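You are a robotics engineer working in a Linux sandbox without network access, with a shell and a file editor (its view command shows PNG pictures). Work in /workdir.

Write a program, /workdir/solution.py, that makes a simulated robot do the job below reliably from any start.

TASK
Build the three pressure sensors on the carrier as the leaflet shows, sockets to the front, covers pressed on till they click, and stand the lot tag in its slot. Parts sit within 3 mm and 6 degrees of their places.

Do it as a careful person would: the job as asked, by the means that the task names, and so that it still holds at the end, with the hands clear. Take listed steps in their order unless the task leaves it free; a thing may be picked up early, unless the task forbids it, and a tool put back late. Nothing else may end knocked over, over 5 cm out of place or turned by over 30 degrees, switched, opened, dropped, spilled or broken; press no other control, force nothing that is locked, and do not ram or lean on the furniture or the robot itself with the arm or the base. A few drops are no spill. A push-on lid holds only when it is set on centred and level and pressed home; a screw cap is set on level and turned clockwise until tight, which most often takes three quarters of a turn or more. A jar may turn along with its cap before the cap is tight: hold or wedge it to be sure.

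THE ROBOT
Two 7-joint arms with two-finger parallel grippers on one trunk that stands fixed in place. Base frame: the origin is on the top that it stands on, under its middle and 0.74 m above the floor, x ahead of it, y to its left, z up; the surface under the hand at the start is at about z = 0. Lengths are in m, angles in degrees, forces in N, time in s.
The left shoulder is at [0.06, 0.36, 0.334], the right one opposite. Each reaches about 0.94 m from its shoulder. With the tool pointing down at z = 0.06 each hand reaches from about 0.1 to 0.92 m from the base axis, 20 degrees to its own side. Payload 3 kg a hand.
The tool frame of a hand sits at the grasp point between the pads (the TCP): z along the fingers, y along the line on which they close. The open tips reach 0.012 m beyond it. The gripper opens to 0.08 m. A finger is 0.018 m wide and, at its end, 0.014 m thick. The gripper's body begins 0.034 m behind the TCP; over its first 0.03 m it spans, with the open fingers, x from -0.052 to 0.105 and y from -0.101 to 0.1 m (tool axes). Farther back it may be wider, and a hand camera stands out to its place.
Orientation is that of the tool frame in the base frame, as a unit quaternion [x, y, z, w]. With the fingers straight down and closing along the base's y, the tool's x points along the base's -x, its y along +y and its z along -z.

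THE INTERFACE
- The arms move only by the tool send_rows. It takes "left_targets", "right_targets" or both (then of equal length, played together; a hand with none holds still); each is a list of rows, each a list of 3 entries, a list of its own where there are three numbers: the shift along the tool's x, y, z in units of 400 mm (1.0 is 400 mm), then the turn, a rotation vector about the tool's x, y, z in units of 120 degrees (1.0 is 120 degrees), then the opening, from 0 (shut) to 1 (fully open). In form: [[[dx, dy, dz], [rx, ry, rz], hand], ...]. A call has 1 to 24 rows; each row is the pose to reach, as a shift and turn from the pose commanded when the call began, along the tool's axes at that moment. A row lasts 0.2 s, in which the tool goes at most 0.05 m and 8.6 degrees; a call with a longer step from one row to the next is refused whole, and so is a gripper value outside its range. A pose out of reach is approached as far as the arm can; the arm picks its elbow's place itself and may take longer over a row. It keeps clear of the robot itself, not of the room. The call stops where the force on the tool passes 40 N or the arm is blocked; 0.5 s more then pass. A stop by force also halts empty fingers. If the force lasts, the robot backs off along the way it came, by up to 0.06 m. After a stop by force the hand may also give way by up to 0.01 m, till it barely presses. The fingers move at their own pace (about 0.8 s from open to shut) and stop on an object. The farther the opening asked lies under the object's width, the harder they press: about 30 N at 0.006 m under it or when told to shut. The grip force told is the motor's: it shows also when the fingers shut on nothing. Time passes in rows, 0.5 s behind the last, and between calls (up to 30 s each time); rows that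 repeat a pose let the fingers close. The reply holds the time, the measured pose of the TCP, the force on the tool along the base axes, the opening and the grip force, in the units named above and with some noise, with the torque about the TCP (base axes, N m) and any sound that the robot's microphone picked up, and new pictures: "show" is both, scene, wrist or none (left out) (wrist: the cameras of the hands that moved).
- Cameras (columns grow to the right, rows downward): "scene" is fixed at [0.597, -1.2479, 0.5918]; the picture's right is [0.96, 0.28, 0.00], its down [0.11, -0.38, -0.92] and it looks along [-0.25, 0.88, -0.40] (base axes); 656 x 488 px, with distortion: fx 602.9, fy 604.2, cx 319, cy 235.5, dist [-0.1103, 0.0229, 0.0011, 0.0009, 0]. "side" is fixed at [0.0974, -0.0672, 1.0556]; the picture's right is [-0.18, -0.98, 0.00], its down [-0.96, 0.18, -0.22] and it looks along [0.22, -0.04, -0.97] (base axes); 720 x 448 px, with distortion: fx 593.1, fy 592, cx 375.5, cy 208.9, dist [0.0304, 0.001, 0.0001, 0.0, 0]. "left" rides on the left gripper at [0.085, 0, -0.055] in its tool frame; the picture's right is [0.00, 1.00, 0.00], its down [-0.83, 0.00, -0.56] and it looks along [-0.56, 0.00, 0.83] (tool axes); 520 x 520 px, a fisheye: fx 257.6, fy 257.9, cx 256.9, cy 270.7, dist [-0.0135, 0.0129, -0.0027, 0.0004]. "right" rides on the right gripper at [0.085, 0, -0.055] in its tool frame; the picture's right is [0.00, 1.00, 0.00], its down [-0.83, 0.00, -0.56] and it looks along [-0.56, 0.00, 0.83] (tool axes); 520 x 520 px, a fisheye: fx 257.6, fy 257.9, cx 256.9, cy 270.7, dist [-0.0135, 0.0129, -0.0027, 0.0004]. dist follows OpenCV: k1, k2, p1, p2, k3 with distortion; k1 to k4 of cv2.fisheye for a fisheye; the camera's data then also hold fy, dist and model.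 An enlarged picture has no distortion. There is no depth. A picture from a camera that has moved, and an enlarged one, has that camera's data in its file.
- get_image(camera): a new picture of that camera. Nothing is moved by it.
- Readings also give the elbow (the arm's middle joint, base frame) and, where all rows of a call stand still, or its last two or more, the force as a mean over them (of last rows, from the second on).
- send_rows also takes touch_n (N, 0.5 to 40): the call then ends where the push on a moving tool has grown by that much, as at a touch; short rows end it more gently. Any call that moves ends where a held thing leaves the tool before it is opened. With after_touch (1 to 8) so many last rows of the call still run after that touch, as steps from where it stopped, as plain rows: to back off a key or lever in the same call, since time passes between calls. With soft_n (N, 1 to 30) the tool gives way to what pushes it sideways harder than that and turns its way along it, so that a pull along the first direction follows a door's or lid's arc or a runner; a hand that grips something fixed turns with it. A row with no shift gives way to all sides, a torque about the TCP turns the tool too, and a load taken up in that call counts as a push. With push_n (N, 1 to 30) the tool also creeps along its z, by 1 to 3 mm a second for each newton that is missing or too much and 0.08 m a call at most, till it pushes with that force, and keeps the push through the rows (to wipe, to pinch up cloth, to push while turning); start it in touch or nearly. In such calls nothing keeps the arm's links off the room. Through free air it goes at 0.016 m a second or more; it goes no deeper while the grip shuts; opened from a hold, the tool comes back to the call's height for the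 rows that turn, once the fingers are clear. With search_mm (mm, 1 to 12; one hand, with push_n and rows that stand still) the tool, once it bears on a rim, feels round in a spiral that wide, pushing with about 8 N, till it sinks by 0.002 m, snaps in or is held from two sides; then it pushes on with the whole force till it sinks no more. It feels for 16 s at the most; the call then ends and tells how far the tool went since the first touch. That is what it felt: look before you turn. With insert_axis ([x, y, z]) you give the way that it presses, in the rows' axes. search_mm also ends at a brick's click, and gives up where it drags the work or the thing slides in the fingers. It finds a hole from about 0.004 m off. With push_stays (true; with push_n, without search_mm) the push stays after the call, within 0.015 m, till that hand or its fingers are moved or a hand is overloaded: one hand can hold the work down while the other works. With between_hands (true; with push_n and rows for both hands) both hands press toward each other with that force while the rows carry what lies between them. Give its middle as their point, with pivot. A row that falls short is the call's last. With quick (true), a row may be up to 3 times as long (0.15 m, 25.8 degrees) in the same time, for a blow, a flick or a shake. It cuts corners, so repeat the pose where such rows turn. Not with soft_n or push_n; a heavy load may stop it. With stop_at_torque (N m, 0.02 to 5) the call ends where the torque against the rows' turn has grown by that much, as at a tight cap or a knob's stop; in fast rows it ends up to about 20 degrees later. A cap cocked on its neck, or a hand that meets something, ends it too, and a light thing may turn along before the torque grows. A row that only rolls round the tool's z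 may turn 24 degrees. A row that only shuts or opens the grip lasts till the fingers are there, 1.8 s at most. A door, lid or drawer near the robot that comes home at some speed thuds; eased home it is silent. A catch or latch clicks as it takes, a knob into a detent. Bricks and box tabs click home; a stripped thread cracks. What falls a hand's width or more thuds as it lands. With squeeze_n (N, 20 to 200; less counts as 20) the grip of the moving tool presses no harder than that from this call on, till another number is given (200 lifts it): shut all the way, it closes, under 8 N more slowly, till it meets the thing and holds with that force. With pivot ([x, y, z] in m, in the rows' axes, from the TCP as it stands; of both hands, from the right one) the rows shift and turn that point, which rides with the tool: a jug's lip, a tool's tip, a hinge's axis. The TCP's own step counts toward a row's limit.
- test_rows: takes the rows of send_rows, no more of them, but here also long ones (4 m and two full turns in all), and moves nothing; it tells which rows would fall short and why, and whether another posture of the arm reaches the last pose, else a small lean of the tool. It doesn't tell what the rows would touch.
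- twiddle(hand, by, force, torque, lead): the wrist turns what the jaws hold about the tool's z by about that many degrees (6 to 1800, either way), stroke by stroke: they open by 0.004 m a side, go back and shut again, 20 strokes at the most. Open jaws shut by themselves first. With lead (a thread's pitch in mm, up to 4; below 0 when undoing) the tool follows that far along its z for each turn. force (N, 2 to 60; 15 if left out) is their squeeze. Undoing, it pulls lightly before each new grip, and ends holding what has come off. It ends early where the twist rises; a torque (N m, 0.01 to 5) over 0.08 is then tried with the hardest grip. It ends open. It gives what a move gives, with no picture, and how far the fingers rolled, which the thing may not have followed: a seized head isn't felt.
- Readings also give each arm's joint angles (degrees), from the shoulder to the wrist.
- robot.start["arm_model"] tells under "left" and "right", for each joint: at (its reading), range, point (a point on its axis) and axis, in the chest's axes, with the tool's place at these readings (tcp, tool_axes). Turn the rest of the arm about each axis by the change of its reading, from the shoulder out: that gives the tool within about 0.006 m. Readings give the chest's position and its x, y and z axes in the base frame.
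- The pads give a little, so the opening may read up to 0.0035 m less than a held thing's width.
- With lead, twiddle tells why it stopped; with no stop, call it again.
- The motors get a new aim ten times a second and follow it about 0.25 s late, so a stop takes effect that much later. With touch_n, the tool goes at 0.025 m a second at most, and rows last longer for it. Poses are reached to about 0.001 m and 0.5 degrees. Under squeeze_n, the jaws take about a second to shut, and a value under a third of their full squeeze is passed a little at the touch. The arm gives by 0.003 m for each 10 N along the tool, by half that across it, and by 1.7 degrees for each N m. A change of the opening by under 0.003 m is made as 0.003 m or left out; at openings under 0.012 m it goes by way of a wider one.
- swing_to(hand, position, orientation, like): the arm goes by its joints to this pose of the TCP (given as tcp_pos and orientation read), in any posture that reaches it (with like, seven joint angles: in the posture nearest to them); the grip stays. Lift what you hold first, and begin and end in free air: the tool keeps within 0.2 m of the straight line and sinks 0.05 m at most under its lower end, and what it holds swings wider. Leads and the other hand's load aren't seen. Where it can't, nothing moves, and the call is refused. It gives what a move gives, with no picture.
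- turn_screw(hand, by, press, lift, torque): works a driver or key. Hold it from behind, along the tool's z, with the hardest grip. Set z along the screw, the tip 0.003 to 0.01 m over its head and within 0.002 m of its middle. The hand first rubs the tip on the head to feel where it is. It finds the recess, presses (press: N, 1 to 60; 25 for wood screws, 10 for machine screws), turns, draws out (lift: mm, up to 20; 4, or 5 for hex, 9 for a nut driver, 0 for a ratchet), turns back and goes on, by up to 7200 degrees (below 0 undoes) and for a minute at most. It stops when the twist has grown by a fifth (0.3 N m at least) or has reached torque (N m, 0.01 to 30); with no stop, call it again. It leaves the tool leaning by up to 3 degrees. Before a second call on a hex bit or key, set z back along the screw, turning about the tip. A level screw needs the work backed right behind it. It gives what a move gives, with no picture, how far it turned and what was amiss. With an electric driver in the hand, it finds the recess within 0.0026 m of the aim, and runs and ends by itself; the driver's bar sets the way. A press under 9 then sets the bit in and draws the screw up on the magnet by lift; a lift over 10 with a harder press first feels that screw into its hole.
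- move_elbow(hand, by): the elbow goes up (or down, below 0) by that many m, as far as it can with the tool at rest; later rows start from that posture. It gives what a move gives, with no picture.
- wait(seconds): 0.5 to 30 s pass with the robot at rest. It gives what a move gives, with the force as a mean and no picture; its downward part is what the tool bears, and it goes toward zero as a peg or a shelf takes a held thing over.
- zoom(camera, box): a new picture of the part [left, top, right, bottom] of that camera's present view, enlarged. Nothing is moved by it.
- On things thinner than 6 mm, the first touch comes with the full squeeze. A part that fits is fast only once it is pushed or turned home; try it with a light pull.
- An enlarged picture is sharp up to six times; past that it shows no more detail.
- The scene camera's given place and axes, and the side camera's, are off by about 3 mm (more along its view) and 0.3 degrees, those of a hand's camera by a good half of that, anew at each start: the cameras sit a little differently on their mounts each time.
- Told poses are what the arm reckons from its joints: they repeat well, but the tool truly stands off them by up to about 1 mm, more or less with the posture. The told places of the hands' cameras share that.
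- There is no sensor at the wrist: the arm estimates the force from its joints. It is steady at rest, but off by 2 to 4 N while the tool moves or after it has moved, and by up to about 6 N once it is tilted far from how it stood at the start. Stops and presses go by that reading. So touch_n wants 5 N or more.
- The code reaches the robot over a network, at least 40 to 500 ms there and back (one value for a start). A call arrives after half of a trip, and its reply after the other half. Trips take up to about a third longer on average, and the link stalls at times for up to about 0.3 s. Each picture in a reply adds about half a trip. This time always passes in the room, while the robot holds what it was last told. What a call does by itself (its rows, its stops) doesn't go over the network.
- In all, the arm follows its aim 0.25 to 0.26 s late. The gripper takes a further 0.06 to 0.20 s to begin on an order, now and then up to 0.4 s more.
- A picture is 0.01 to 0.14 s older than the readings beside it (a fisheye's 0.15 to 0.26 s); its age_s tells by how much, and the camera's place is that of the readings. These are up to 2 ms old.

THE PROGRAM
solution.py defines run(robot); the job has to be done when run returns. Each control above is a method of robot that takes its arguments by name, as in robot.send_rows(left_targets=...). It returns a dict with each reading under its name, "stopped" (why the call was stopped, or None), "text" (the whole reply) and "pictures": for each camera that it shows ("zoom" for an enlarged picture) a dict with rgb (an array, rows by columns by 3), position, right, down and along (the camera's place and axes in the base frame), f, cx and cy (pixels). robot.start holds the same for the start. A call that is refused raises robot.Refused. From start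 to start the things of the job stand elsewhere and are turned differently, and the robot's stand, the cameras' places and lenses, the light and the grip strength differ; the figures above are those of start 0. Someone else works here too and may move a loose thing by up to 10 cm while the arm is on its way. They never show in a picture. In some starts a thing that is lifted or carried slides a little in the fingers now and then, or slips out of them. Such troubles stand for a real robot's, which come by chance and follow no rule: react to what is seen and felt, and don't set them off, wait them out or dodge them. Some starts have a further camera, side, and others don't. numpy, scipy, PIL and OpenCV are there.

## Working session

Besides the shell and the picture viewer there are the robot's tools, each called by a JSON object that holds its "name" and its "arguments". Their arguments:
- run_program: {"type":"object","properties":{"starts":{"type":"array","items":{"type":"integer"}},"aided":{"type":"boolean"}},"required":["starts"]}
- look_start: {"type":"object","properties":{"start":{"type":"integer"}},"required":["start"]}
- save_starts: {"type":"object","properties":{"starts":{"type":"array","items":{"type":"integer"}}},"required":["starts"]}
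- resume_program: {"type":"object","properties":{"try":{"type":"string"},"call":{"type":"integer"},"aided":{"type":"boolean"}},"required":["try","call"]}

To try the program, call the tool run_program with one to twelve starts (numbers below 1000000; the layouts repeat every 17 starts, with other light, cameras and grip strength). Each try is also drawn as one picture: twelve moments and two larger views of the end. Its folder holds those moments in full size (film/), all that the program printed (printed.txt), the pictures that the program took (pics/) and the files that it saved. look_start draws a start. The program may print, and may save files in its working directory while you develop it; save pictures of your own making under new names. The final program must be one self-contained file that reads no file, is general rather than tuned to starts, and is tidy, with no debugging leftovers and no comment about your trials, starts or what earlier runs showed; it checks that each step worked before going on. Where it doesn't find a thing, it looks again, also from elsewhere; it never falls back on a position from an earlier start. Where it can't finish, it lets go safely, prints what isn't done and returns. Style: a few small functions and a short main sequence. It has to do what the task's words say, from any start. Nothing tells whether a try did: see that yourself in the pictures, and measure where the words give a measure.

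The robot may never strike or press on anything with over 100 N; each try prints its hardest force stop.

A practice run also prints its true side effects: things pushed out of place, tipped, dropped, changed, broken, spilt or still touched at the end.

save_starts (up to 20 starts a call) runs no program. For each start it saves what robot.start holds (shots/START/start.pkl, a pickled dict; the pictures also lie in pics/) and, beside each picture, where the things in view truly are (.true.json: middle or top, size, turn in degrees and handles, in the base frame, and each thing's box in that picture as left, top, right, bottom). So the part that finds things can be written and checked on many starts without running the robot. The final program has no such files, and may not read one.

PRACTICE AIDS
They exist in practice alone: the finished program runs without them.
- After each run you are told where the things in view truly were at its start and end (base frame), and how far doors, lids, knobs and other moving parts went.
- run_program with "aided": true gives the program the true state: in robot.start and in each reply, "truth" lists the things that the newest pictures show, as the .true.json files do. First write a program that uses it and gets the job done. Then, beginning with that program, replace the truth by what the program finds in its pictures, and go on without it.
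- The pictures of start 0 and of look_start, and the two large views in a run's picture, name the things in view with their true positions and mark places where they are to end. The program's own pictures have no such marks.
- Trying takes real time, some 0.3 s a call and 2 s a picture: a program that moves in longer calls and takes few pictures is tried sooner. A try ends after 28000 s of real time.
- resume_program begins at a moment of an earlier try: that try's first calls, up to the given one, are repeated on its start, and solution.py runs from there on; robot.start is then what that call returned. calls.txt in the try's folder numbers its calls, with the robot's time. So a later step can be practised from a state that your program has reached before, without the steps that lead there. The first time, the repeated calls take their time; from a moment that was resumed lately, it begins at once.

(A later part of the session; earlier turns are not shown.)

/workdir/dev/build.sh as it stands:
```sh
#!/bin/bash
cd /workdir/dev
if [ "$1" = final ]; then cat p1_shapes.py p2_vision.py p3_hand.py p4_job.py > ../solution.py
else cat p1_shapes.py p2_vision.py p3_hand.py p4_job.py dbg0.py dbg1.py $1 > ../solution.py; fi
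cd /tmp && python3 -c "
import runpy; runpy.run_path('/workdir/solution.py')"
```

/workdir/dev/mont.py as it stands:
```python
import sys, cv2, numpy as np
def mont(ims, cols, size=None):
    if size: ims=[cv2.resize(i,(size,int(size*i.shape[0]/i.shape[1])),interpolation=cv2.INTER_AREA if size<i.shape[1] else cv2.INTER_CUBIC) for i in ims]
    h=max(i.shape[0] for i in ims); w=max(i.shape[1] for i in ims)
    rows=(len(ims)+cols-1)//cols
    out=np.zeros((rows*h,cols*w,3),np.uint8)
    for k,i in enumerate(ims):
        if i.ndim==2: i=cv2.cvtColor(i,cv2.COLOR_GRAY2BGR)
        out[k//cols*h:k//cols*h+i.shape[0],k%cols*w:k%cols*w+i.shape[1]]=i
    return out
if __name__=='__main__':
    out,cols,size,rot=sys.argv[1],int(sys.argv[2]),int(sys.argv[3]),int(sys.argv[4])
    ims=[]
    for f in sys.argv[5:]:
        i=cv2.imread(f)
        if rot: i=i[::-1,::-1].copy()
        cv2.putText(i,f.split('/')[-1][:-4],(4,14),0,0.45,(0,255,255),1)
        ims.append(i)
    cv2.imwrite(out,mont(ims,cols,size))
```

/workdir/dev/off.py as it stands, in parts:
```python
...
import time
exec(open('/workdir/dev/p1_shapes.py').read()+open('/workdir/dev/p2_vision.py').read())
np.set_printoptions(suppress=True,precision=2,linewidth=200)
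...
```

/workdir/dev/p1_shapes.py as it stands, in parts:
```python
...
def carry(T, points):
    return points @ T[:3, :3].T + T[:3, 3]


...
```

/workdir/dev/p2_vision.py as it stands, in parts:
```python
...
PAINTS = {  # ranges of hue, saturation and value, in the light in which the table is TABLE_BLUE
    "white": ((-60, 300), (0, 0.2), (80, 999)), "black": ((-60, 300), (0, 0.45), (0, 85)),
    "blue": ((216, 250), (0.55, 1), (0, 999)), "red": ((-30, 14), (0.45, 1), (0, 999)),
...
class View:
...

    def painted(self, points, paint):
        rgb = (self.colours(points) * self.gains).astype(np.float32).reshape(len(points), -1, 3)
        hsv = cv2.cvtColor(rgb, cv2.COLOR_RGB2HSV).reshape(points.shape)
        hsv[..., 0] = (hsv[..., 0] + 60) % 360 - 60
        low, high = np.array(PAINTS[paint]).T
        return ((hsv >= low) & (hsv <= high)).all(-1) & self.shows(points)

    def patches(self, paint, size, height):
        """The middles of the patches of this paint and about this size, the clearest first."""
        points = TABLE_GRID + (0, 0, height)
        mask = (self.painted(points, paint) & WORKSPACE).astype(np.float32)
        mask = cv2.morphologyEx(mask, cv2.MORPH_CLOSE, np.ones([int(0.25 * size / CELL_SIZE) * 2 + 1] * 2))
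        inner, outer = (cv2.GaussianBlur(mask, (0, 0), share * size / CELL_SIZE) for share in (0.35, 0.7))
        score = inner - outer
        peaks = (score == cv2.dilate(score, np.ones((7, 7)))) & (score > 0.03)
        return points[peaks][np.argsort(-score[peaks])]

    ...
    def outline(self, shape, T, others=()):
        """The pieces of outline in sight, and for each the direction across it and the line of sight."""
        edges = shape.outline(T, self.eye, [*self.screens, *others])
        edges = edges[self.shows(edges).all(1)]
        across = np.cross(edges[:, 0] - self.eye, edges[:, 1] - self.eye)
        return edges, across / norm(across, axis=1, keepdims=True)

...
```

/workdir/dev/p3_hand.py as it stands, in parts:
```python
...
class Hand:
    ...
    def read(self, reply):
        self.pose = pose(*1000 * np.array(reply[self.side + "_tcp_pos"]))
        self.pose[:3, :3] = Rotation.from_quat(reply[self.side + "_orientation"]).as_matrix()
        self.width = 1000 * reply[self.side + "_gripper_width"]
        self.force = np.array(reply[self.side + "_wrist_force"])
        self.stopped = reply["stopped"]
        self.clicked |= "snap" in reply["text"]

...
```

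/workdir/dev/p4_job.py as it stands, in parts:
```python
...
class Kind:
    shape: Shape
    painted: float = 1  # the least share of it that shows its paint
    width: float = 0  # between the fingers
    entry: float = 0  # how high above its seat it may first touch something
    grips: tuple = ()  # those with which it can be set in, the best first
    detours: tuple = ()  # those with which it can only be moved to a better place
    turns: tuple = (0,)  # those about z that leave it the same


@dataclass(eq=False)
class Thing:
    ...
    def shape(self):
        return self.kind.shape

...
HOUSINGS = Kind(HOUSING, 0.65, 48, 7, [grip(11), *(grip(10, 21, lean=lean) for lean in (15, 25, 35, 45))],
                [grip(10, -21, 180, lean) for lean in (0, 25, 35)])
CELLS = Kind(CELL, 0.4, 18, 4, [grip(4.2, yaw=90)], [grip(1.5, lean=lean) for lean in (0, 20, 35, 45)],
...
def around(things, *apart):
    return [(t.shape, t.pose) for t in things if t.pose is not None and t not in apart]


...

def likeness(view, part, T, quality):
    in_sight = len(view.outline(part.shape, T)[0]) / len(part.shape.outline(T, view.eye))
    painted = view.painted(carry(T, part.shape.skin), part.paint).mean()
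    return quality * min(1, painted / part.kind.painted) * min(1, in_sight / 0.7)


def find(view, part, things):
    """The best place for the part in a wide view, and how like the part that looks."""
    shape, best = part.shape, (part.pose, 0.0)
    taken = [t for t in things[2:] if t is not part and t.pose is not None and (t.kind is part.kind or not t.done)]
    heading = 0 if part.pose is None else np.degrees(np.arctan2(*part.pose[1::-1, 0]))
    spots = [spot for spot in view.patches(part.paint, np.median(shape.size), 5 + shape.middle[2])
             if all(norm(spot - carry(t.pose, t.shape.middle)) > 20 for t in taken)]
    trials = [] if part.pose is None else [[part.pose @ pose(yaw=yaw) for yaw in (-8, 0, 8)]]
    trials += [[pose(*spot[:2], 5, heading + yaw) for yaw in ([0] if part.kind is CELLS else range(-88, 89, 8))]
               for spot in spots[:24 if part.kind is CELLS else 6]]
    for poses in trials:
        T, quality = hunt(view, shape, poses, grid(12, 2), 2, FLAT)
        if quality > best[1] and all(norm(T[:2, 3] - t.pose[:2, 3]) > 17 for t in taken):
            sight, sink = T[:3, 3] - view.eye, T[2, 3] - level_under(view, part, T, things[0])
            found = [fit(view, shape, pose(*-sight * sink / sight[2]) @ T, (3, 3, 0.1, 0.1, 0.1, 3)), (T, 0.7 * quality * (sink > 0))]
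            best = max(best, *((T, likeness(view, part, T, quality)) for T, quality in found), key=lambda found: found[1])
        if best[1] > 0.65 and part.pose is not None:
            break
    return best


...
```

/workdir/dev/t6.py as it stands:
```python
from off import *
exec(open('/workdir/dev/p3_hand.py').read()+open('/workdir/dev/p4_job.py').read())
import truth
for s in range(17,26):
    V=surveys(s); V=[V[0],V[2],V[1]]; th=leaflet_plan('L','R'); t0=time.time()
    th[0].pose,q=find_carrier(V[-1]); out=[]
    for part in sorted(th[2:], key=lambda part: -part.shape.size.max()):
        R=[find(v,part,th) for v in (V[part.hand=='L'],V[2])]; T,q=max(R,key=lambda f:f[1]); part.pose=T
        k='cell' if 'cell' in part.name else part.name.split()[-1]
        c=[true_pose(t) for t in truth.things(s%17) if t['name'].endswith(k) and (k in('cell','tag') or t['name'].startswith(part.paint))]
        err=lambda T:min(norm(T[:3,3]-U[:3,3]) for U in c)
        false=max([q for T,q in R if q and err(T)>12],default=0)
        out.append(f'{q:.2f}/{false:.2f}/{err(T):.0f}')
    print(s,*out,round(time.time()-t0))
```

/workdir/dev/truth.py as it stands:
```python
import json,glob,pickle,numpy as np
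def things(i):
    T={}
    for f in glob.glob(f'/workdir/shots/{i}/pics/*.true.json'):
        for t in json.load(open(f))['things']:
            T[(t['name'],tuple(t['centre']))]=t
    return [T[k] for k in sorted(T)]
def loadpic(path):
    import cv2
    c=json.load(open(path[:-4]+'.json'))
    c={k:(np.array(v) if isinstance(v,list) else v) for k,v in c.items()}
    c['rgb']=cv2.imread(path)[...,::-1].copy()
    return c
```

View /workdir/v/a.png

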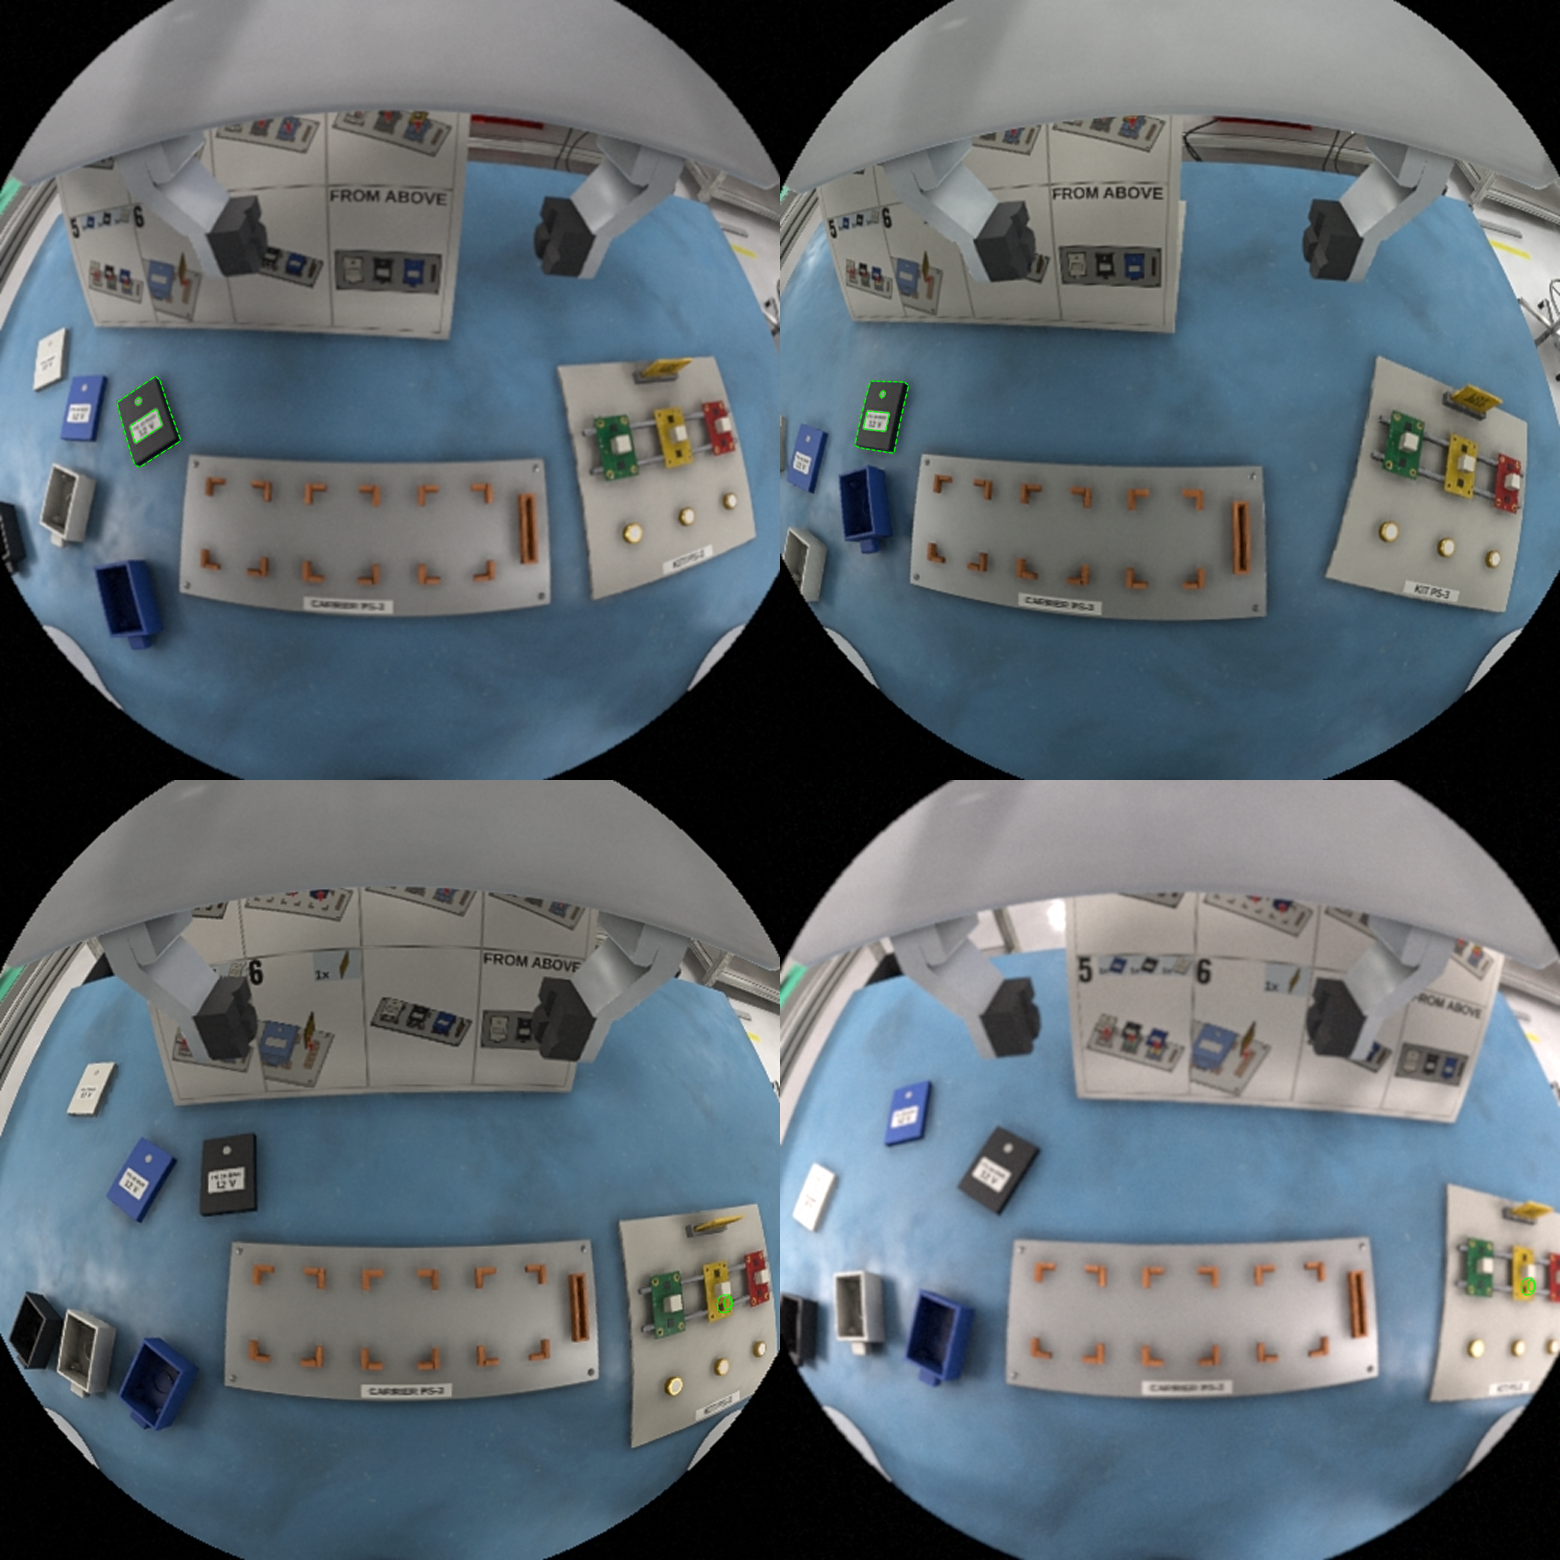

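```bash
cd /workdir; python3 - <<'E'
s=open('dev/p4_job.py').read()
s=s.replace('''def likeness(view, part, T, quality):
    in_sight = len(view.outline(part.shape, T)[0]) / len(part.shape.outline(T, view.eye))
    painted = view.painted(carry(T, part.shape.skin), part.paint).mean()
''','''def likeness(view, part, T, quality, things):
    loose = around([t for t in things[2:] if not t.done], part)
    in_sight = len(view.outline(part.shape, T, loose)[0]) / len(part.shape.outline(T, view.eye))
    painted = view.painted(carry(T, part.shape.skin), part.paint, part.kind.shade).mean()
''').replace("likeness(view, part, T, quality))","likeness(view, part, T, quality, things))")
s=s.replace("view.patches(part.paint, np.median(shape.size), 5 + shape.middle[2])","view.patches(part.paint, np.median(shape.size), 5 + shape.middle[2], part.kind.shade)")
s=s.replace("    turns: tuple = (0,)  # those about z that leave it the same\n","    turns: tuple = (0,)  # those about z that leave it the same\n    shade: float = 1  # how bright it looks, for its paint\n")
s=s.replace("for lean in (0, 25, 35)])","for lean in (0, 25, 35)], shade=0.55)")
open('dev/p4_job.py','w').write(s)
s=open('dev/p2_vision.py').read()
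s=s.replace('(0, 0.2), (80, 999))','(0, 0.2), (115, 999))').replace('(0, 0.45), (0, 85))','(0, 0.45), (0, 115))')
s=s.replace("def painted(self, points, paint):","def painted(self, points, paint, shade=1):").replace("* self.gains).astype","* self.gains / shade).astype")
s=s.replace("def patches(self, paint, size, height):","def patches(self, paint, size, height, shade=1):").replace("self.painted(points, paint) &","self.painted(points, paint, shade) &")
open('dev/p2_vision.py','w').write(s)
E
cd dev; echo "   wcov bcov blcov whous bhous blhous red green yellow tag cells"; python3 t6.py; ./build.sh
```

```text
   wcov bcov blcov whous bhous blhous red green yellow tag cells
17 0.62/0.00/2 0.94/0.00/2 0.93/0.00/3 0.72/0.00/2 0.56/0.00/2 0.69/0.00/2 0.72/0.00/2 0.77/0.00/2 0.52/0.00/2 0.85/0.00/2 0.87/0.00/2 0.84/0.00/2 0.78/0.52/3 8
18 0.72/0.00/2 0.94/0.00/3 0.88/0.00/2 0.81/0.00/2 0.63/0.22/3 0.70/0.00/2 0.83/0.00/1 0.82/0.00/2 0.61/0.00/2 0.63/0.00/2 0.85/0.00/1 0.82/0.00/1 0.77/0.00/1 9
19 0.77/0.00/2 0.97/0.00/3 0.93/0.00/3 0.90/0.00/3 0.82/0.00/3 0.75/0.00/2 0.75/0.00/1 0.76/0.00/1 0.74/0.00/3 0.58/0.00/5 0.70/0.00/3 0.69/0.55/2 0.59/0.55/2 8
20 0.73/0.00/2 0.98/0.00/1 0.94/0.00/4 0.80/0.00/0 0.67/0.00/4 0.80/0.00/1 0.68/0.00/2 0.69/0.00/1 0.69/0.00/1 0.71/0.00/5 0.87/0.00/1 0.81/0.00/2 0.71/0.00/3 9
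21 0.66/0.00/3 0.98/0.00/3 0.87/0.47/2 0.79/0.00/1 0.77/0.00/1 0.78/0.00/1 0.75/0.00/3 0.77/0.00/1 0.69/0.00/3 0.63/0.00/6 0.79/0.00/3 0.68/0.00/2 0.55/0.53/1 9
22 0.56/0.45/2 0.94/0.00/0 0.85/0.40/0 0.76/0.00/1 0.62/0.00/1 0.74/0.05/0 0.67/0.31/2 0.72/0.00/2 0.53/0.00/2 0.73/0.00/3 0.81/0.00/2 0.70/0.49/2 0.66/0.49/2 8
23 0.54/0.00/1 0.90/0.00/1 0.87/0.00/1 0.70/0.00/1 0.52/0.00/1 0.68/0.00/2 0.74/0.20/0 0.75/0.00/0 0.58/0.00/2 0.89/0.00/0 0.80/0.00/1 0.71/0.48/1 0.57/0.48/2 9
24 0.52/0.49/2 0.96/0.00/2 0.82/0.43/2 0.84/0.39/2 0.70/0.12/1 0.86/0.00/2 0.89/0.00/3 0.88/0.00/2 0.64/0.00/1 0.77/0.00/8 0.79/0.00/3 0.74/0.00/3 0.74/0.00/4 10
25 0.62/0.00/5 0.85/0.00/6 0.85/0.00/6 0.76/0.00/4 0.50/0.24/4 0.62/0.00/4 0.71/0.00/2 0.72/0.00/3 0.58/0.00/6 0.56/0.00/2 0.85/0.00/2 0.81/0.00/3 0.72/0.48/2 8
```

{"name": "run_program", "arguments": {"starts": [0], "aided": true}}

```text
start 0: the program ran to its end; ended at 454 s after 364 calls; force stops 0; side effects: none; picture: runs/011_start0/film.png
truly, at the start (base frame, m): lot tag middle [0.478, -0.402, 0.027], turned -89.0 degrees; white sensor housing middle [0.271, 0.202, 0.014], turned -97.0 degrees; pressure cell middle [0.329, -0.336, 0.01], turned -89.0 degrees; red sensor board middle [0.413, -0.478, 0.02], turned -89.0 degrees; black sensor housing middle [0.161, 0.237, 0.014], turned -118.0 degrees; pressure cell middle [0.33, -0.406, 0.01], turned -89.0 degrees; green sensor board middle [0.409, -0.33, 0.02], turned -89.0 degrees; blue sensor housing middle [0.149, 0.034, 0.014], turned -105.0 degrees; pressure cell middle [0.332, -0.476, 0.01], turned -89.0 degrees; yellow sensor board middle [0.411, -0.404, 0.02], turned -89.0 degrees; white sensor cover middle [0.404, 0.28, 0.005],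 turned -90.0 degrees; black sensor cover middle [0.306, 0.088, 0.005], turned -89.0 degrees; blue sensor cover middle [0.388, 0.182, 0.005], turned -92.0 degrees; leaflet middle [0.638, -0.168, 0.133], turned -89.0 degrees; sensor parts holder middle [0.388, -0.404, 0.008], turned -89.0 degrees
truly, at the end (base frame, m): lot tag middle [0.285, -0.254, 0.029], turned 1.0 degrees; white sensor housing middle [0.278, -0.015, 0.022], turned -90.0 degrees; pressure cell middle [0.286, -0.105, 0.016], turned -86.0 degrees; red sensor board middle [0.285, -0.015, 0.028], turned -90.0 degrees; black sensor housing middle [0.278, -0.105, 0.022], turned -90.0 degrees; pressure cell middle [0.286, -0.015, 0.016], turned -49.0 degrees; green sensor board middle [0.286, -0.106, 0.028], turned -90.0 degrees; blue sensor housing middle [0.278, -0.195, 0.022], turned -90.0 degrees; pressure cell middle [0.285, -0.194, 0.016], turned -87.0 degrees; yellow sensor board middle [0.285, -0.195, 0.028], turned -90.0 degrees; white sensor cover middle [0.285, -0.015, 0.034], turned -90.0 degrees; black sensor cover middle [0.285, -0.105, 0.034], turned -90.0 degrees; blue sensor cover middle [0.285, -0.195, 0.034], turned -90.0 degrees; sensor parts holder middle [0.388, -0.404, 0.008], turned -89.0 degrees
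lot tag: it is not in its seat
```

```bash
cd /workdir; cat runs/011_start0/log.txt | cut -c1-170 | tail -n +28
```

```text
14s c11  find cell of the blue housing [ 398.5 -418.2    6.     1.4   -0.    -0. ] 0.52 | est-true [ 68.5 -12.2   0.5] yaw 1.0 tilt 0
35s c18 cal left [-1.   0.7 -0.8] [ 284.9 -106.4    0.    -0.     0.     0. ]
49s c25 cal right [-0.1 -0.4  0.6] [ 285.5 -105.3    0.    -0.2    0.1    0.1]
53s c27  grip white housing [ 0.  0. 23.  0. -0.  0.] tool [277.4 199.6  23.   -6.9  -0.    0. ] 68
59s c30  find white housing [258.2 285.8  -0.   -6.5   0.   -0. ] 0.86 | est-true [ 0.2 -1.4 -0. ] yaw -6.0 tilt 0
59s c33  grip white housing [21.   0.  23.9  0.  15.   0. ] tool [279.1 283.5  23.9  -6.5  15.   -0. ] 68
63s c36  find white housing [258.1 286.   -0.   -6.5   0.1  -0. ] 0.91 | est-true [ 0.2 -1.2 -0. ] yaw -6.0 tilt 0
71s c40  took white housing w 47.5 [-13.8   0.  -28.2  -0.2 -15.1  -0.1]
75s c43  load [-13.7  -0.5 -28.9  -0.6 -15.2   0. ] 0.86 w 47.5 | est-true [-0.1 -0.8 -0.2] yaw 0.0 tilt 0
75s c43  host [ 285.3 -105.8   -1.    -0.1    0.1    0.1] 0.84
79s c45  lower [-0.1  0.1  0.2 -0.4 -0.2 -0. ] F [1.  0.9 0.5] True
82s c49  host [ 285.2 -105.8   -1.    -0.     0.1    0.1] 0.79
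82s c49  SEATED white housing [-0.3 -0.   0.3 -0.4  0.1  0. ] 0.97 | est-true [-0.  -0.8 -0.6] yaw 0.0 tilt 0
82s c54  grip black housing [21.   0.  24.7  0.  25.   0. ] tool [184.9 222.8  24.7 -27.7  25.    0. ] 68
88s c57  find black housing [166.8 233.1  -0.  -27.6   0.    0. ] 0.89 | est-true [-0.4 -0.7 -0. ] yaw -28.0 tilt 0
94s c61  took black housing w 47.5 [ -8.1   0.  -31.1  -0.3 -25.    0.4]
98s c64  load [ -8.3  -0.1 -32.   -0.7 -24.8   0.7] 0.95 w 47.5 | est-true [ 0.6 -0.8 -0.5] yaw -1.0 tilt 0
98s c64  host [ 285.  -105.7   -0.9   -0.     0.     0.1] 0.84
102s c66  lower [ 0.  -0.2  0.  -0.1 -0.1 -0. ] F [1.2 0.8 1.4] True
106s c70  host [ 285.  -105.6   -1.3    0.     0.     0.1] 0.86
106s c70  SEATED black housing [ 0.  -0.4  0.4 -0.1  0.1 -0. ] 0.97 | est-true [ 0.1 -1.  -0.9] yaw 0.0 tilt 0
106s c73  grip blue housing [21.   0.  23.9  0.  15.   0. ] tool [174.9  24.2  23.9 -14.8  15.   -0. ] 68
109s c76  find blue housing [155.5  30.7  -0.1 -15.   -0.   -0. ] 0.78 | est-true [-0.2 -1.5 -0.1] yaw -15.0 tilt 0
114s c80  took blue housing w 47.5 [-14.8   0.  -29.    0.  -14.8  -0.2]
118s c83  load [-15.3  -0.2 -29.3  -1.  -14.7   0. ] 0.94 w 47.5 | est-true [-0.1 -0.9 -0.8] yaw -1.0 tilt 0
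118s c83  host [ 285.1 -105.5   -1.     0.     0.     0.1] 0.82
122s c85  lower [ 0.3 -0.4  0.9 -0.1  0.2  0.1] F [0.6 1.1 1.1] True
125s c89  host [ 285.2 -105.6   -1.     0.     0.     0.1] 0.77
125s c89  SEATED blue housing [ 0.4 -0.4  0.4  0.   0.2  0. ] 0.97 | est-true [ 0.6 -1.  -0.7] yaw 0.0 tilt 0
130s c107  grip cell of the white housing [ 0.   0.  13.5  0.  -0.   0. ] tool [ 329.  -406.2   19.5  -29.5    0.     0. ] 38
137s c110  find cell of the white housing [ 330.9 -406.1    6.   -29.1    0.     0. ] 0.95 | est-true [ 0.9 -0.1  0.5] yaw 1.0 tilt 0
142s c114  took cell of the white housing w 16.7 [ -0.6   0.  -13.6  -0.1   0.1  -0. ]
150s c120  lower [ 0.1  0.3 -0.2 -0.2  0.3 -0. ] F [0.1 0.4 0.6] True
152s c123  grip cell of the white housing [ 0.   0.  16.2 90.  -0.   0. ] tool [ 370.2 -579.7   16.    89.8    0.     0.3] 38
157s c126  find cell of the white housing [ 370.  -580.4   -0.    -1.4    0.3   -0. ] 0.79 | est-true [-0.  -0.4  0.5] yaw 31.0 tilt 0
161s c130  took cell of the white housing w 16.3 [  0.3   0.  -16.2 -90.    0.2  -0.2]
167s c133  load [  0.3  -0.  -16.3 -90.    0.2   0.3] 0.83 w 16.3 | est-true [ 0.5 -0.4 -0. ] yaw 41.0 tilt 0
167s c133  host [285.1 -15.3   8.3  -0.4   0.2   0.1] 0.8
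170s c135  lower [-0.   0.3  1.  -0.  -0.1 -0.2] F [-0.1  0.7  1.8] True
173s c139  host [285.  -15.3   8.2  -0.4   0.2   0.1] 0.72
173s c139  SEATED cell of the white housing [ 0.2  1.   0.  -0.  -0.1 -0.1] 0.97 | est-true [ 0.2  0.6 -0.3] yaw 41.0 tilt 0
173s c140  grip cell of the black housing [ 0.   0.  16.2 90.  -0.   0. ] tool [ 329.1 -336.5   22.2   87.9    0.     0. ] 38
178s c143  find cell of the black housing [ 329.  -336.3    6.    -2.6    0.     0. ] 0.96 | est-true [ 0.  -0.3  0.5] yaw 1.0 tilt 0
183s c147  took cell of the black housing w 16.3 [  0.1   0.  -16.2 -90.2   0.3   0.4]
186s c150  load [ -0.1  -0.4 -16.4 -90.2   0.2   0.4] 0.94 w 16.3 | est-true [ 0.1  0.  -0.6] yaw 4.0 tilt 0
186s c150  host [ 285.4 -105.6    7.8   -0.     0.1    0. ] 0.89
190s c152  lower [ 0.1  0.2  0.7  0.   0.2 -0. ] F [-1.2 -0.3  0.6] True
193s c156  host [ 285.1 -105.5    8.     0.     0.1    0. ] 0.88
193s c156  SEATED cell of the black housing [ 0.3  0.6  0.   0.  -0.4 -0.4] 0.82 | est-true [ 0.4  0.1 -0.5] yaw 4.0 tilt 0
193s c157  grip cell of the blue housing [ 0.   0.  16.2 90.  -0.   0. ] tool [ 332.4 -476.4   22.2   89.    -0.    -0. ] 38
197s c160  find cell of the blue housing [ 332.6 -476.4    6.    -1.5    0.     0. ] 0.95 | est-true [ 0.6 -0.4  0.5] yaw 1.0 tilt 0
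202s c164  took cell of the blue housing w 16.3 [  0.3   0.  -16.2 -89.9  -0.3   0. ]
206s c167  load [  0.4  -0.4 -16.  -89.9  -0.3  -0. ] 0.95 w 16.3 | est-true [ 0.3 -0.5  0.2] yaw 3.0 tilt 0
206s c167  host [ 285.7 -195.6    7.9    0.1    0.2    0. ] 0.88
210s c169  lower [-0.3  0.3  1.1  0.   0.2 -0.2] F [-0.3  0.6  0.2] True
213s c173  host [ 285.6 -195.4    8.1    0.1    0.2    0. ] 0.87
213s c173  SEATED cell of the blue housing [-0.3  1.   0.   0.  -0.2 -0.4] 0.81 | est-true [ 0.3  0.6 -0.4] yaw 3.0 tilt 0
213s c174  grip red board [ 0.   0.  16.5 90.  -0.   0. ] tool [ 413.7 -479.1   29.5   91.3   -0.     0. ] 34
217s c177  find red board [ 413.8 -478.    12.9    1.4    0.    -0. ] 0.76 | est-true [ 0.8  0.  -0.3] yaw 1.0 tilt 0
221s c181  took red board w 13.3 [  0.1   0.  -16.3 -90.    0.   -0. ]
226s c184  load [  1.1   0.2 -16.7 -90.2  -0.2   1. ] 0.79 w 13.3 | est-true [-0.2  1.1 -0.8] yaw 0.0 tilt 0
226s c184  host [284.8 -15.3   8.   -0.3   0.2   0.1] 0.76
232s c186  lower [-0.2  0.8 -0.2  0.3 -0.1 -0.1] F [-0.1  0.6 -0.1] True
235s c190  host [285.3 -15.2   8.   -0.3   0.2   0.1] 0.82
235s c190  SEATED red board [-0.2  0.4 -0.5  0.4 -0.  -1.1] 0.83 | est-true [ 0.2  0.3 -0.8] yaw 0.0 tilt 0
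235s c191  grip green board [ 0.   0.  16.5 90.  -0.   0. ] tool [ 410.2 -330.7   29.5   91.3    0.     0. ] 34
240s c194  find green board [ 409.8 -330.1   12.9    1.4   -0.    -0. ] 0.8 | est-true [ 0.8 -0.1 -0.3] yaw 1.0 tilt 0
244s c198  took green board w 13.3 [ -0.3   0.  -17.3 -89.7  -0.3   0. ]
248s c201  load [  0.7  -0.1 -17.6 -89.9  -0.3   1.1] 0.85 w 13.3 | est-true [-0.3  1.1 -0.7] yaw 0.0 tilt 0
248s c201  host [ 285.2 -105.5    8.1   -0.     0.1    0. ] 0.8
252s c203  lower [ 0.4  0.2 -0.1 -0.3 -0.1 -0.1] F [0.  1.7 1.3] True
255s c207  host [ 285.1 -105.7    8.     0.     0.1    0. ] 0.92
255s c207  SEATED green board [ 0.4  0.2 -0.8 -0.5 -0.2 -1.3] 0.86 | est-true [-0.4  0.7 -1. ] yaw 0.0 tilt 0
255s c208  grip yellow board [ 0.   0.  16.5 90.  -0.   0. ] tool [ 409.8 -405.9   29.5   92.2    0.     0. ] 34
259s c211  find yellow board [ 411.8 -404.1   13.     1.5    0.    -0.1] 0.58 | est-true [ 0.8 -0.1 -0.2] yaw 1.0 tilt 0
264s c215  took yellow board w 13.3 [  0.2   0.  -17.1 -90.1   0.1   0. ]
268s c218  load [  1.2   0.1 -18.1 -90.1   0.    1.4] 0.8 w 13.3 | est-true [ 0.3  0.7 -0.8] yaw 0.0 tilt 0
268s c218  host [ 285.4 -195.6    7.6    0.1    0.2    0. ] 0.88
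273s c220  lower [ 0.1  0.3 -0.1 -0.1 -0.2  0.1] F [0.5 0.5 0.9] True
276s c224  host [ 285.6 -195.5    8.2    0.1    0.2    0. ] 0.92
276s c224  SEATED yellow board [ 0.2  0.1 -0.5 -0.4 -0.3 -0.6] 0.69 | est-true [-0.2  0.7 -0.6] yaw 0.0 tilt 0
280s c226  grip white cover [ 0.  0. 14.  0. -0.  0.] tool [402.2 277.5  14.   -0.3  -0.   -0. ] 74.6
285s c229  find white cover [403.4 279.   -0.    0.1   0.1   0. ] 0.81 | est-true [-0.6 -1.  -0. ] yaw 0.0 tilt 0
291s c233  took white cover w 54.0 [ -0.3   0.  -13.7  -0.2   0.1  -0.2]
295s c236  load [ -0.5  -0.8 -13.7  -0.4   0.6  -0.3] 0.81 w 54.0 | est-true [ 0.2 -0.4 -0. ] yaw 0.0 tilt 0
295s c236  host [285.1 -16.    7.7  -0.3   0.2   0.1] 0.98
299s c238  lower [ 0.3 -0.5  0.4 -0.1 -0.2  0.2] F [0.7 1.5 1.5] True
302s c242  host [285.4 -16.6   7.7  -0.1   0.2   0.1] 1.0
302s c242  SEATED white cover [ 0.5 -0.3 -0.1  0.2 -0.1 -0.1] 0.8 | est-true [-0.  -0.9  0. ] yaw 0.0 tilt 0
311s c250     send_rows ['heard: snap']
312s c251  press True
312s c252  grip black cover [ 0.  0. 14.  0. -0.  0.] tool [305.3  86.8  14.    1.    0.    0. ] 61.6
315s c255  find black cover [306.3  86.5  -0.    0.9   0.1   0. ] 0.93 | est-true [ 0.3 -1.5 -0. ] yaw 1.0 tilt 0
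320s c259  took black cover w 53.6 [  0.3   0.  -14.3  -0.2  -0.2  -0.3]
323s c262  load [  0.9  -0.9 -19.6   0.1  -0.   -1.1] 0.91 w 53.6 | est-true [ 0.  -0.6 -0.7] yaw 1.0 tilt 1
323s c262  host [ 285.4 -106.4    7.4   -0.     0.1    0. ] 0.7
327s c264  lower [ 0.1 -0.2  0.1 -0.2 -0.1  0. ] F [-0.1  0.7  0.8] True
331s c268  host [ 285.7 -106.2    7.6   -0.1    0.1    0. ] 0.63
331s c268  SEATED black cover [-0.2 -0.2 -0.  -0.1  0.2  0. ] 0.97 | est-true [ 0.5 -0.4 -0. ] yaw 0.0 tilt 0
339s c275     send_rows ['heard: snap']
340s c276  press True
340s c277  grip blue cover [ 0.  0. 14.  0. -0.  0.] tool [385.7 179.1  14.   -2.6   0.    0. ] 74.6
344s c280  find blue cover [387.3 180.7  -0.   -2.4   0.1   0. ] 0.89 | est-true [-0.7 -1.3 -0. ] yaw -2.0 tilt 0
349s c284  took blue cover w 54.0 [ -0.    0.  -15.   -0.3   0.1  -0.2]
353s c287  load [  0.1  -0.6 -14.8   0.    0.3  -0.1] 0.93 w 54.0 | est-true [-0.3 -0.9 -0.3] yaw 0.0 tilt 0
353s c287  host [ 285.4 -196.3    7.7    0.     0.2    0. ] 0.91
357s c289  lower [ 0.1 -0.   0.1 -0.1 -0.2  0.2] F [0.3 0.9 1.2] True
360s c293  host [ 285.4 -196.     7.5    0.1    0.2    0. ] 0.91
360s c293  SEATED blue cover [ 0.2 -0.3 -0.  -0.2  0.1  0. ] 0.97 | est-true [ 0.6 -0.4 -0.1] yaw 0.0 tilt 0
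371s c302     send_rows ['heard: snap']
372s c303  press True
378s c305  grip lot tag [ 0.  0. 38.  0. -0.  0.] tool [ 472.8 -395.9   44.     2.3    0.     0. ] 70
382s c308  find lot tag [ 479.  -402.5    6.     1.6   -0.     0. ] 0.57 | est-true [ 1.  -0.5 -0. ] yaw 1.0 tilt 0
388s c312  took lot tag w 49.4 [ -0.5   0.  -37.8   0.2   0.1   0.1]
393s c315  load [ -1.3  -0.  -37.9   0.2   0.2   0.1] 0.99 w 49.4 | est-true [-0.  -0.4 -0. ] yaw 90.0 tilt 0
393s c315  host [ 285.5 -105.     0.1   -0.1    0.     0.1] 0.73
401s c318  lower [-0.5 -1.4 10.   0.1  0.2  0.2] F [-0.1 -0.5  1.8] True
403s c321  load [ -2.   -0.1 -37.    0.2   3.5   0.2] 0.92 w 49.4 | est-true [0.7 0.2 0.6] yaw 90.0 tilt 0
403s c321  host [ 285.4 -104.7    0.1   -0.1    0.1    0.1] 0.72
409s c323  lower [-0.4 -0.7  9.4  0.2  1.   0.1] F [ 0.4 -0.4  0.1] True
411s c326  load [ -1.4   0.1 -37.7   0.2   0.3   0.1] 0.99 w 49.4 | est-true [ 0.2 -0.2  0.4] yaw 89.0 tilt 3
411s c326  host [ 285.3 -105.2    0.5   -0.1    0.1    0.1] 0.76
416s c328  lower [ 0.4 -0.6  8.2 -0.3 -0.7  0.1] F [-0.1  0.4 -0.1] True
424s c332  lower [-0.2 -0.4 -0.2 -0.3  0.4  0.3] F [0.1 1.1 0.5] True
427s c336  host [ 285.4 -102.2    0.3   -0.1    0.1    0.1] 0.66
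427s c336  NOT SEATED lot tag [-2.9 -0.6  0.1 -0.3 -0.1 -0.1] 0.99 | est-true [ 0.7 -0.1  0. ] yaw 90.0 tilt 0
428s c342  grip lot tag [ 0.   0.  39.9  0.  15.   0. ] tool [ 285.7 -254.2   48.    89.6   14.8   -0. ] 70
430s c345  find lot tag [ 286.1 -254.7    8.    89.5   -0.1   -0.1] 0.81 | est-true [ 1.  -0.7 -0. ] yaw 90.0 tilt 0
436s c349  took lot tag w 49.4 [ 10.6   0.  -38.6  -0.1 -15.   -0.1]
438s c352  load [ 11.    0.2 -38.3  -0.2 -14.7  -0.3] 0.93 w 49.4 | est-true [-0.3 -0.1 -0.1] yaw 90.0 tilt 0
438s c352  host [ 285.2 -103.5    0.7   -0.     0.1    0.1] 0.65
440s c354  lower [ 0.1  0.3  9.8 -0.   0.1  0.4] F [-0.4  0.   1.4] True
442s c357  load [ 10.9  -0.  -38.6  -0.3 -14.7  -0.5] 0.92 w 49.4 | est-true [ 0.2 -0.4 -0.6] yaw 90.0 tilt 0
442s c357  host [ 285.4 -105.1    0.3   -0.1    0.1    0.1] 0.85
447s c359  lower [-0.1  0.2  0.1  0.   0.2  0.2] F [ 0.7  0.4 -0.8] True
450s c363  host [ 285.3 -105.2    0.4   -0.1    0.1    0.1] 0.79
450s c363  SEATED lot tag [-0.3 -0.3  0.2  1.   0.1 -0.2] 1.0 | est-true [ 0.5 -0.5  0.2] yaw 91.0 tilt 0
454s c364 cpu 20 wall 339
```

View /workdir/runs/011_start0/film.png

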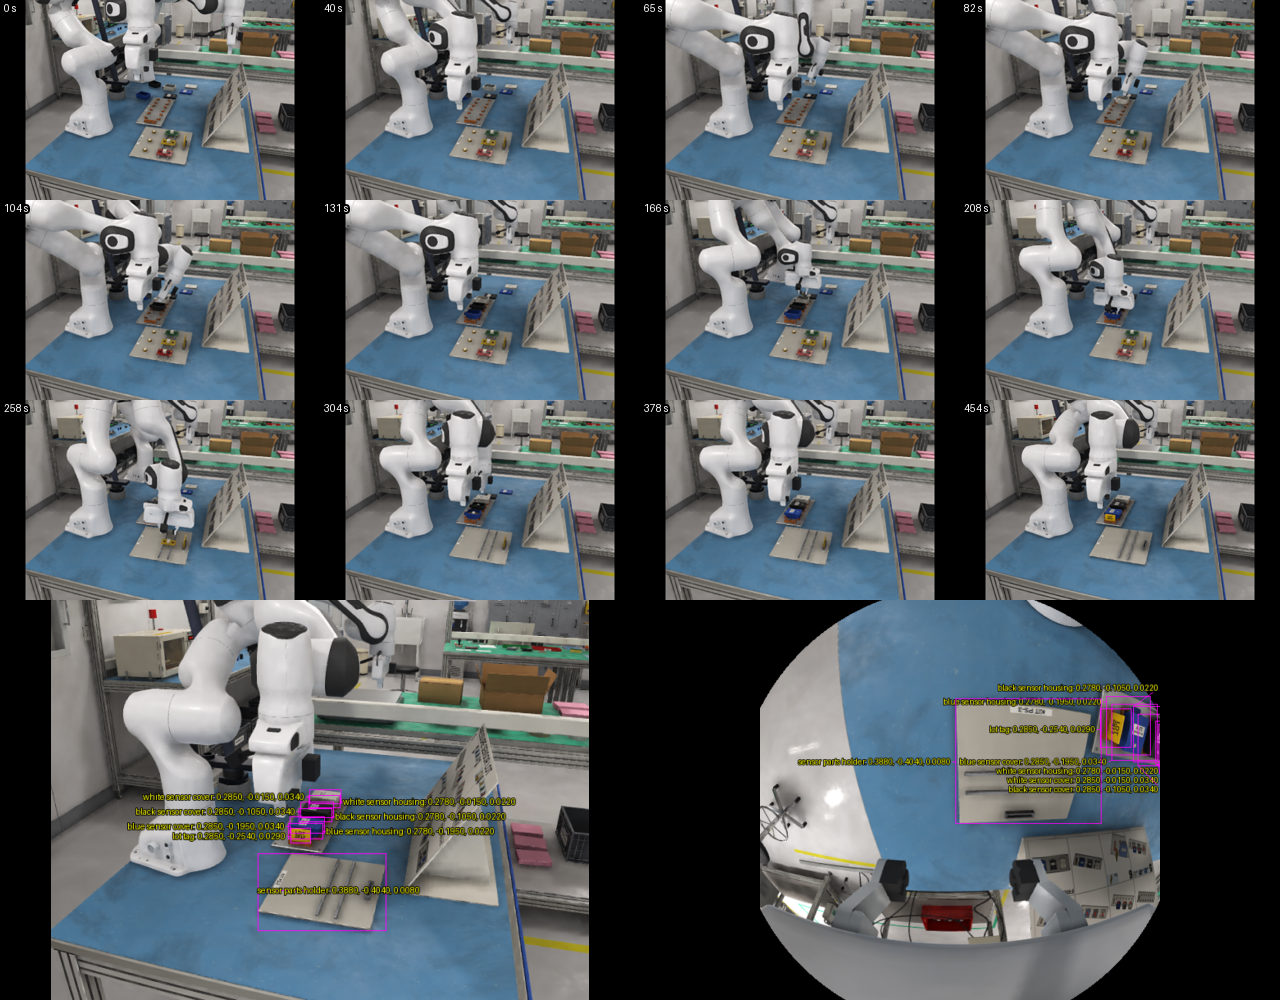

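```bash
cd /workdir/runs/011_start0; ls d3*; python3 /workdir/dev/mont.py /workdir/v/a.png 3 520 0 d308_find.png d315_host.png d336_seat.png d184_host.png d207_seat.png d262_host.png
```

```text
d308_find.png
d315_host.png
d321_host.png
d326_host.png
d336_host.png
d336_seat.png
d345_find.png
d352_host.png
d357_host.png
d363_host.png
d363_seat.png
```

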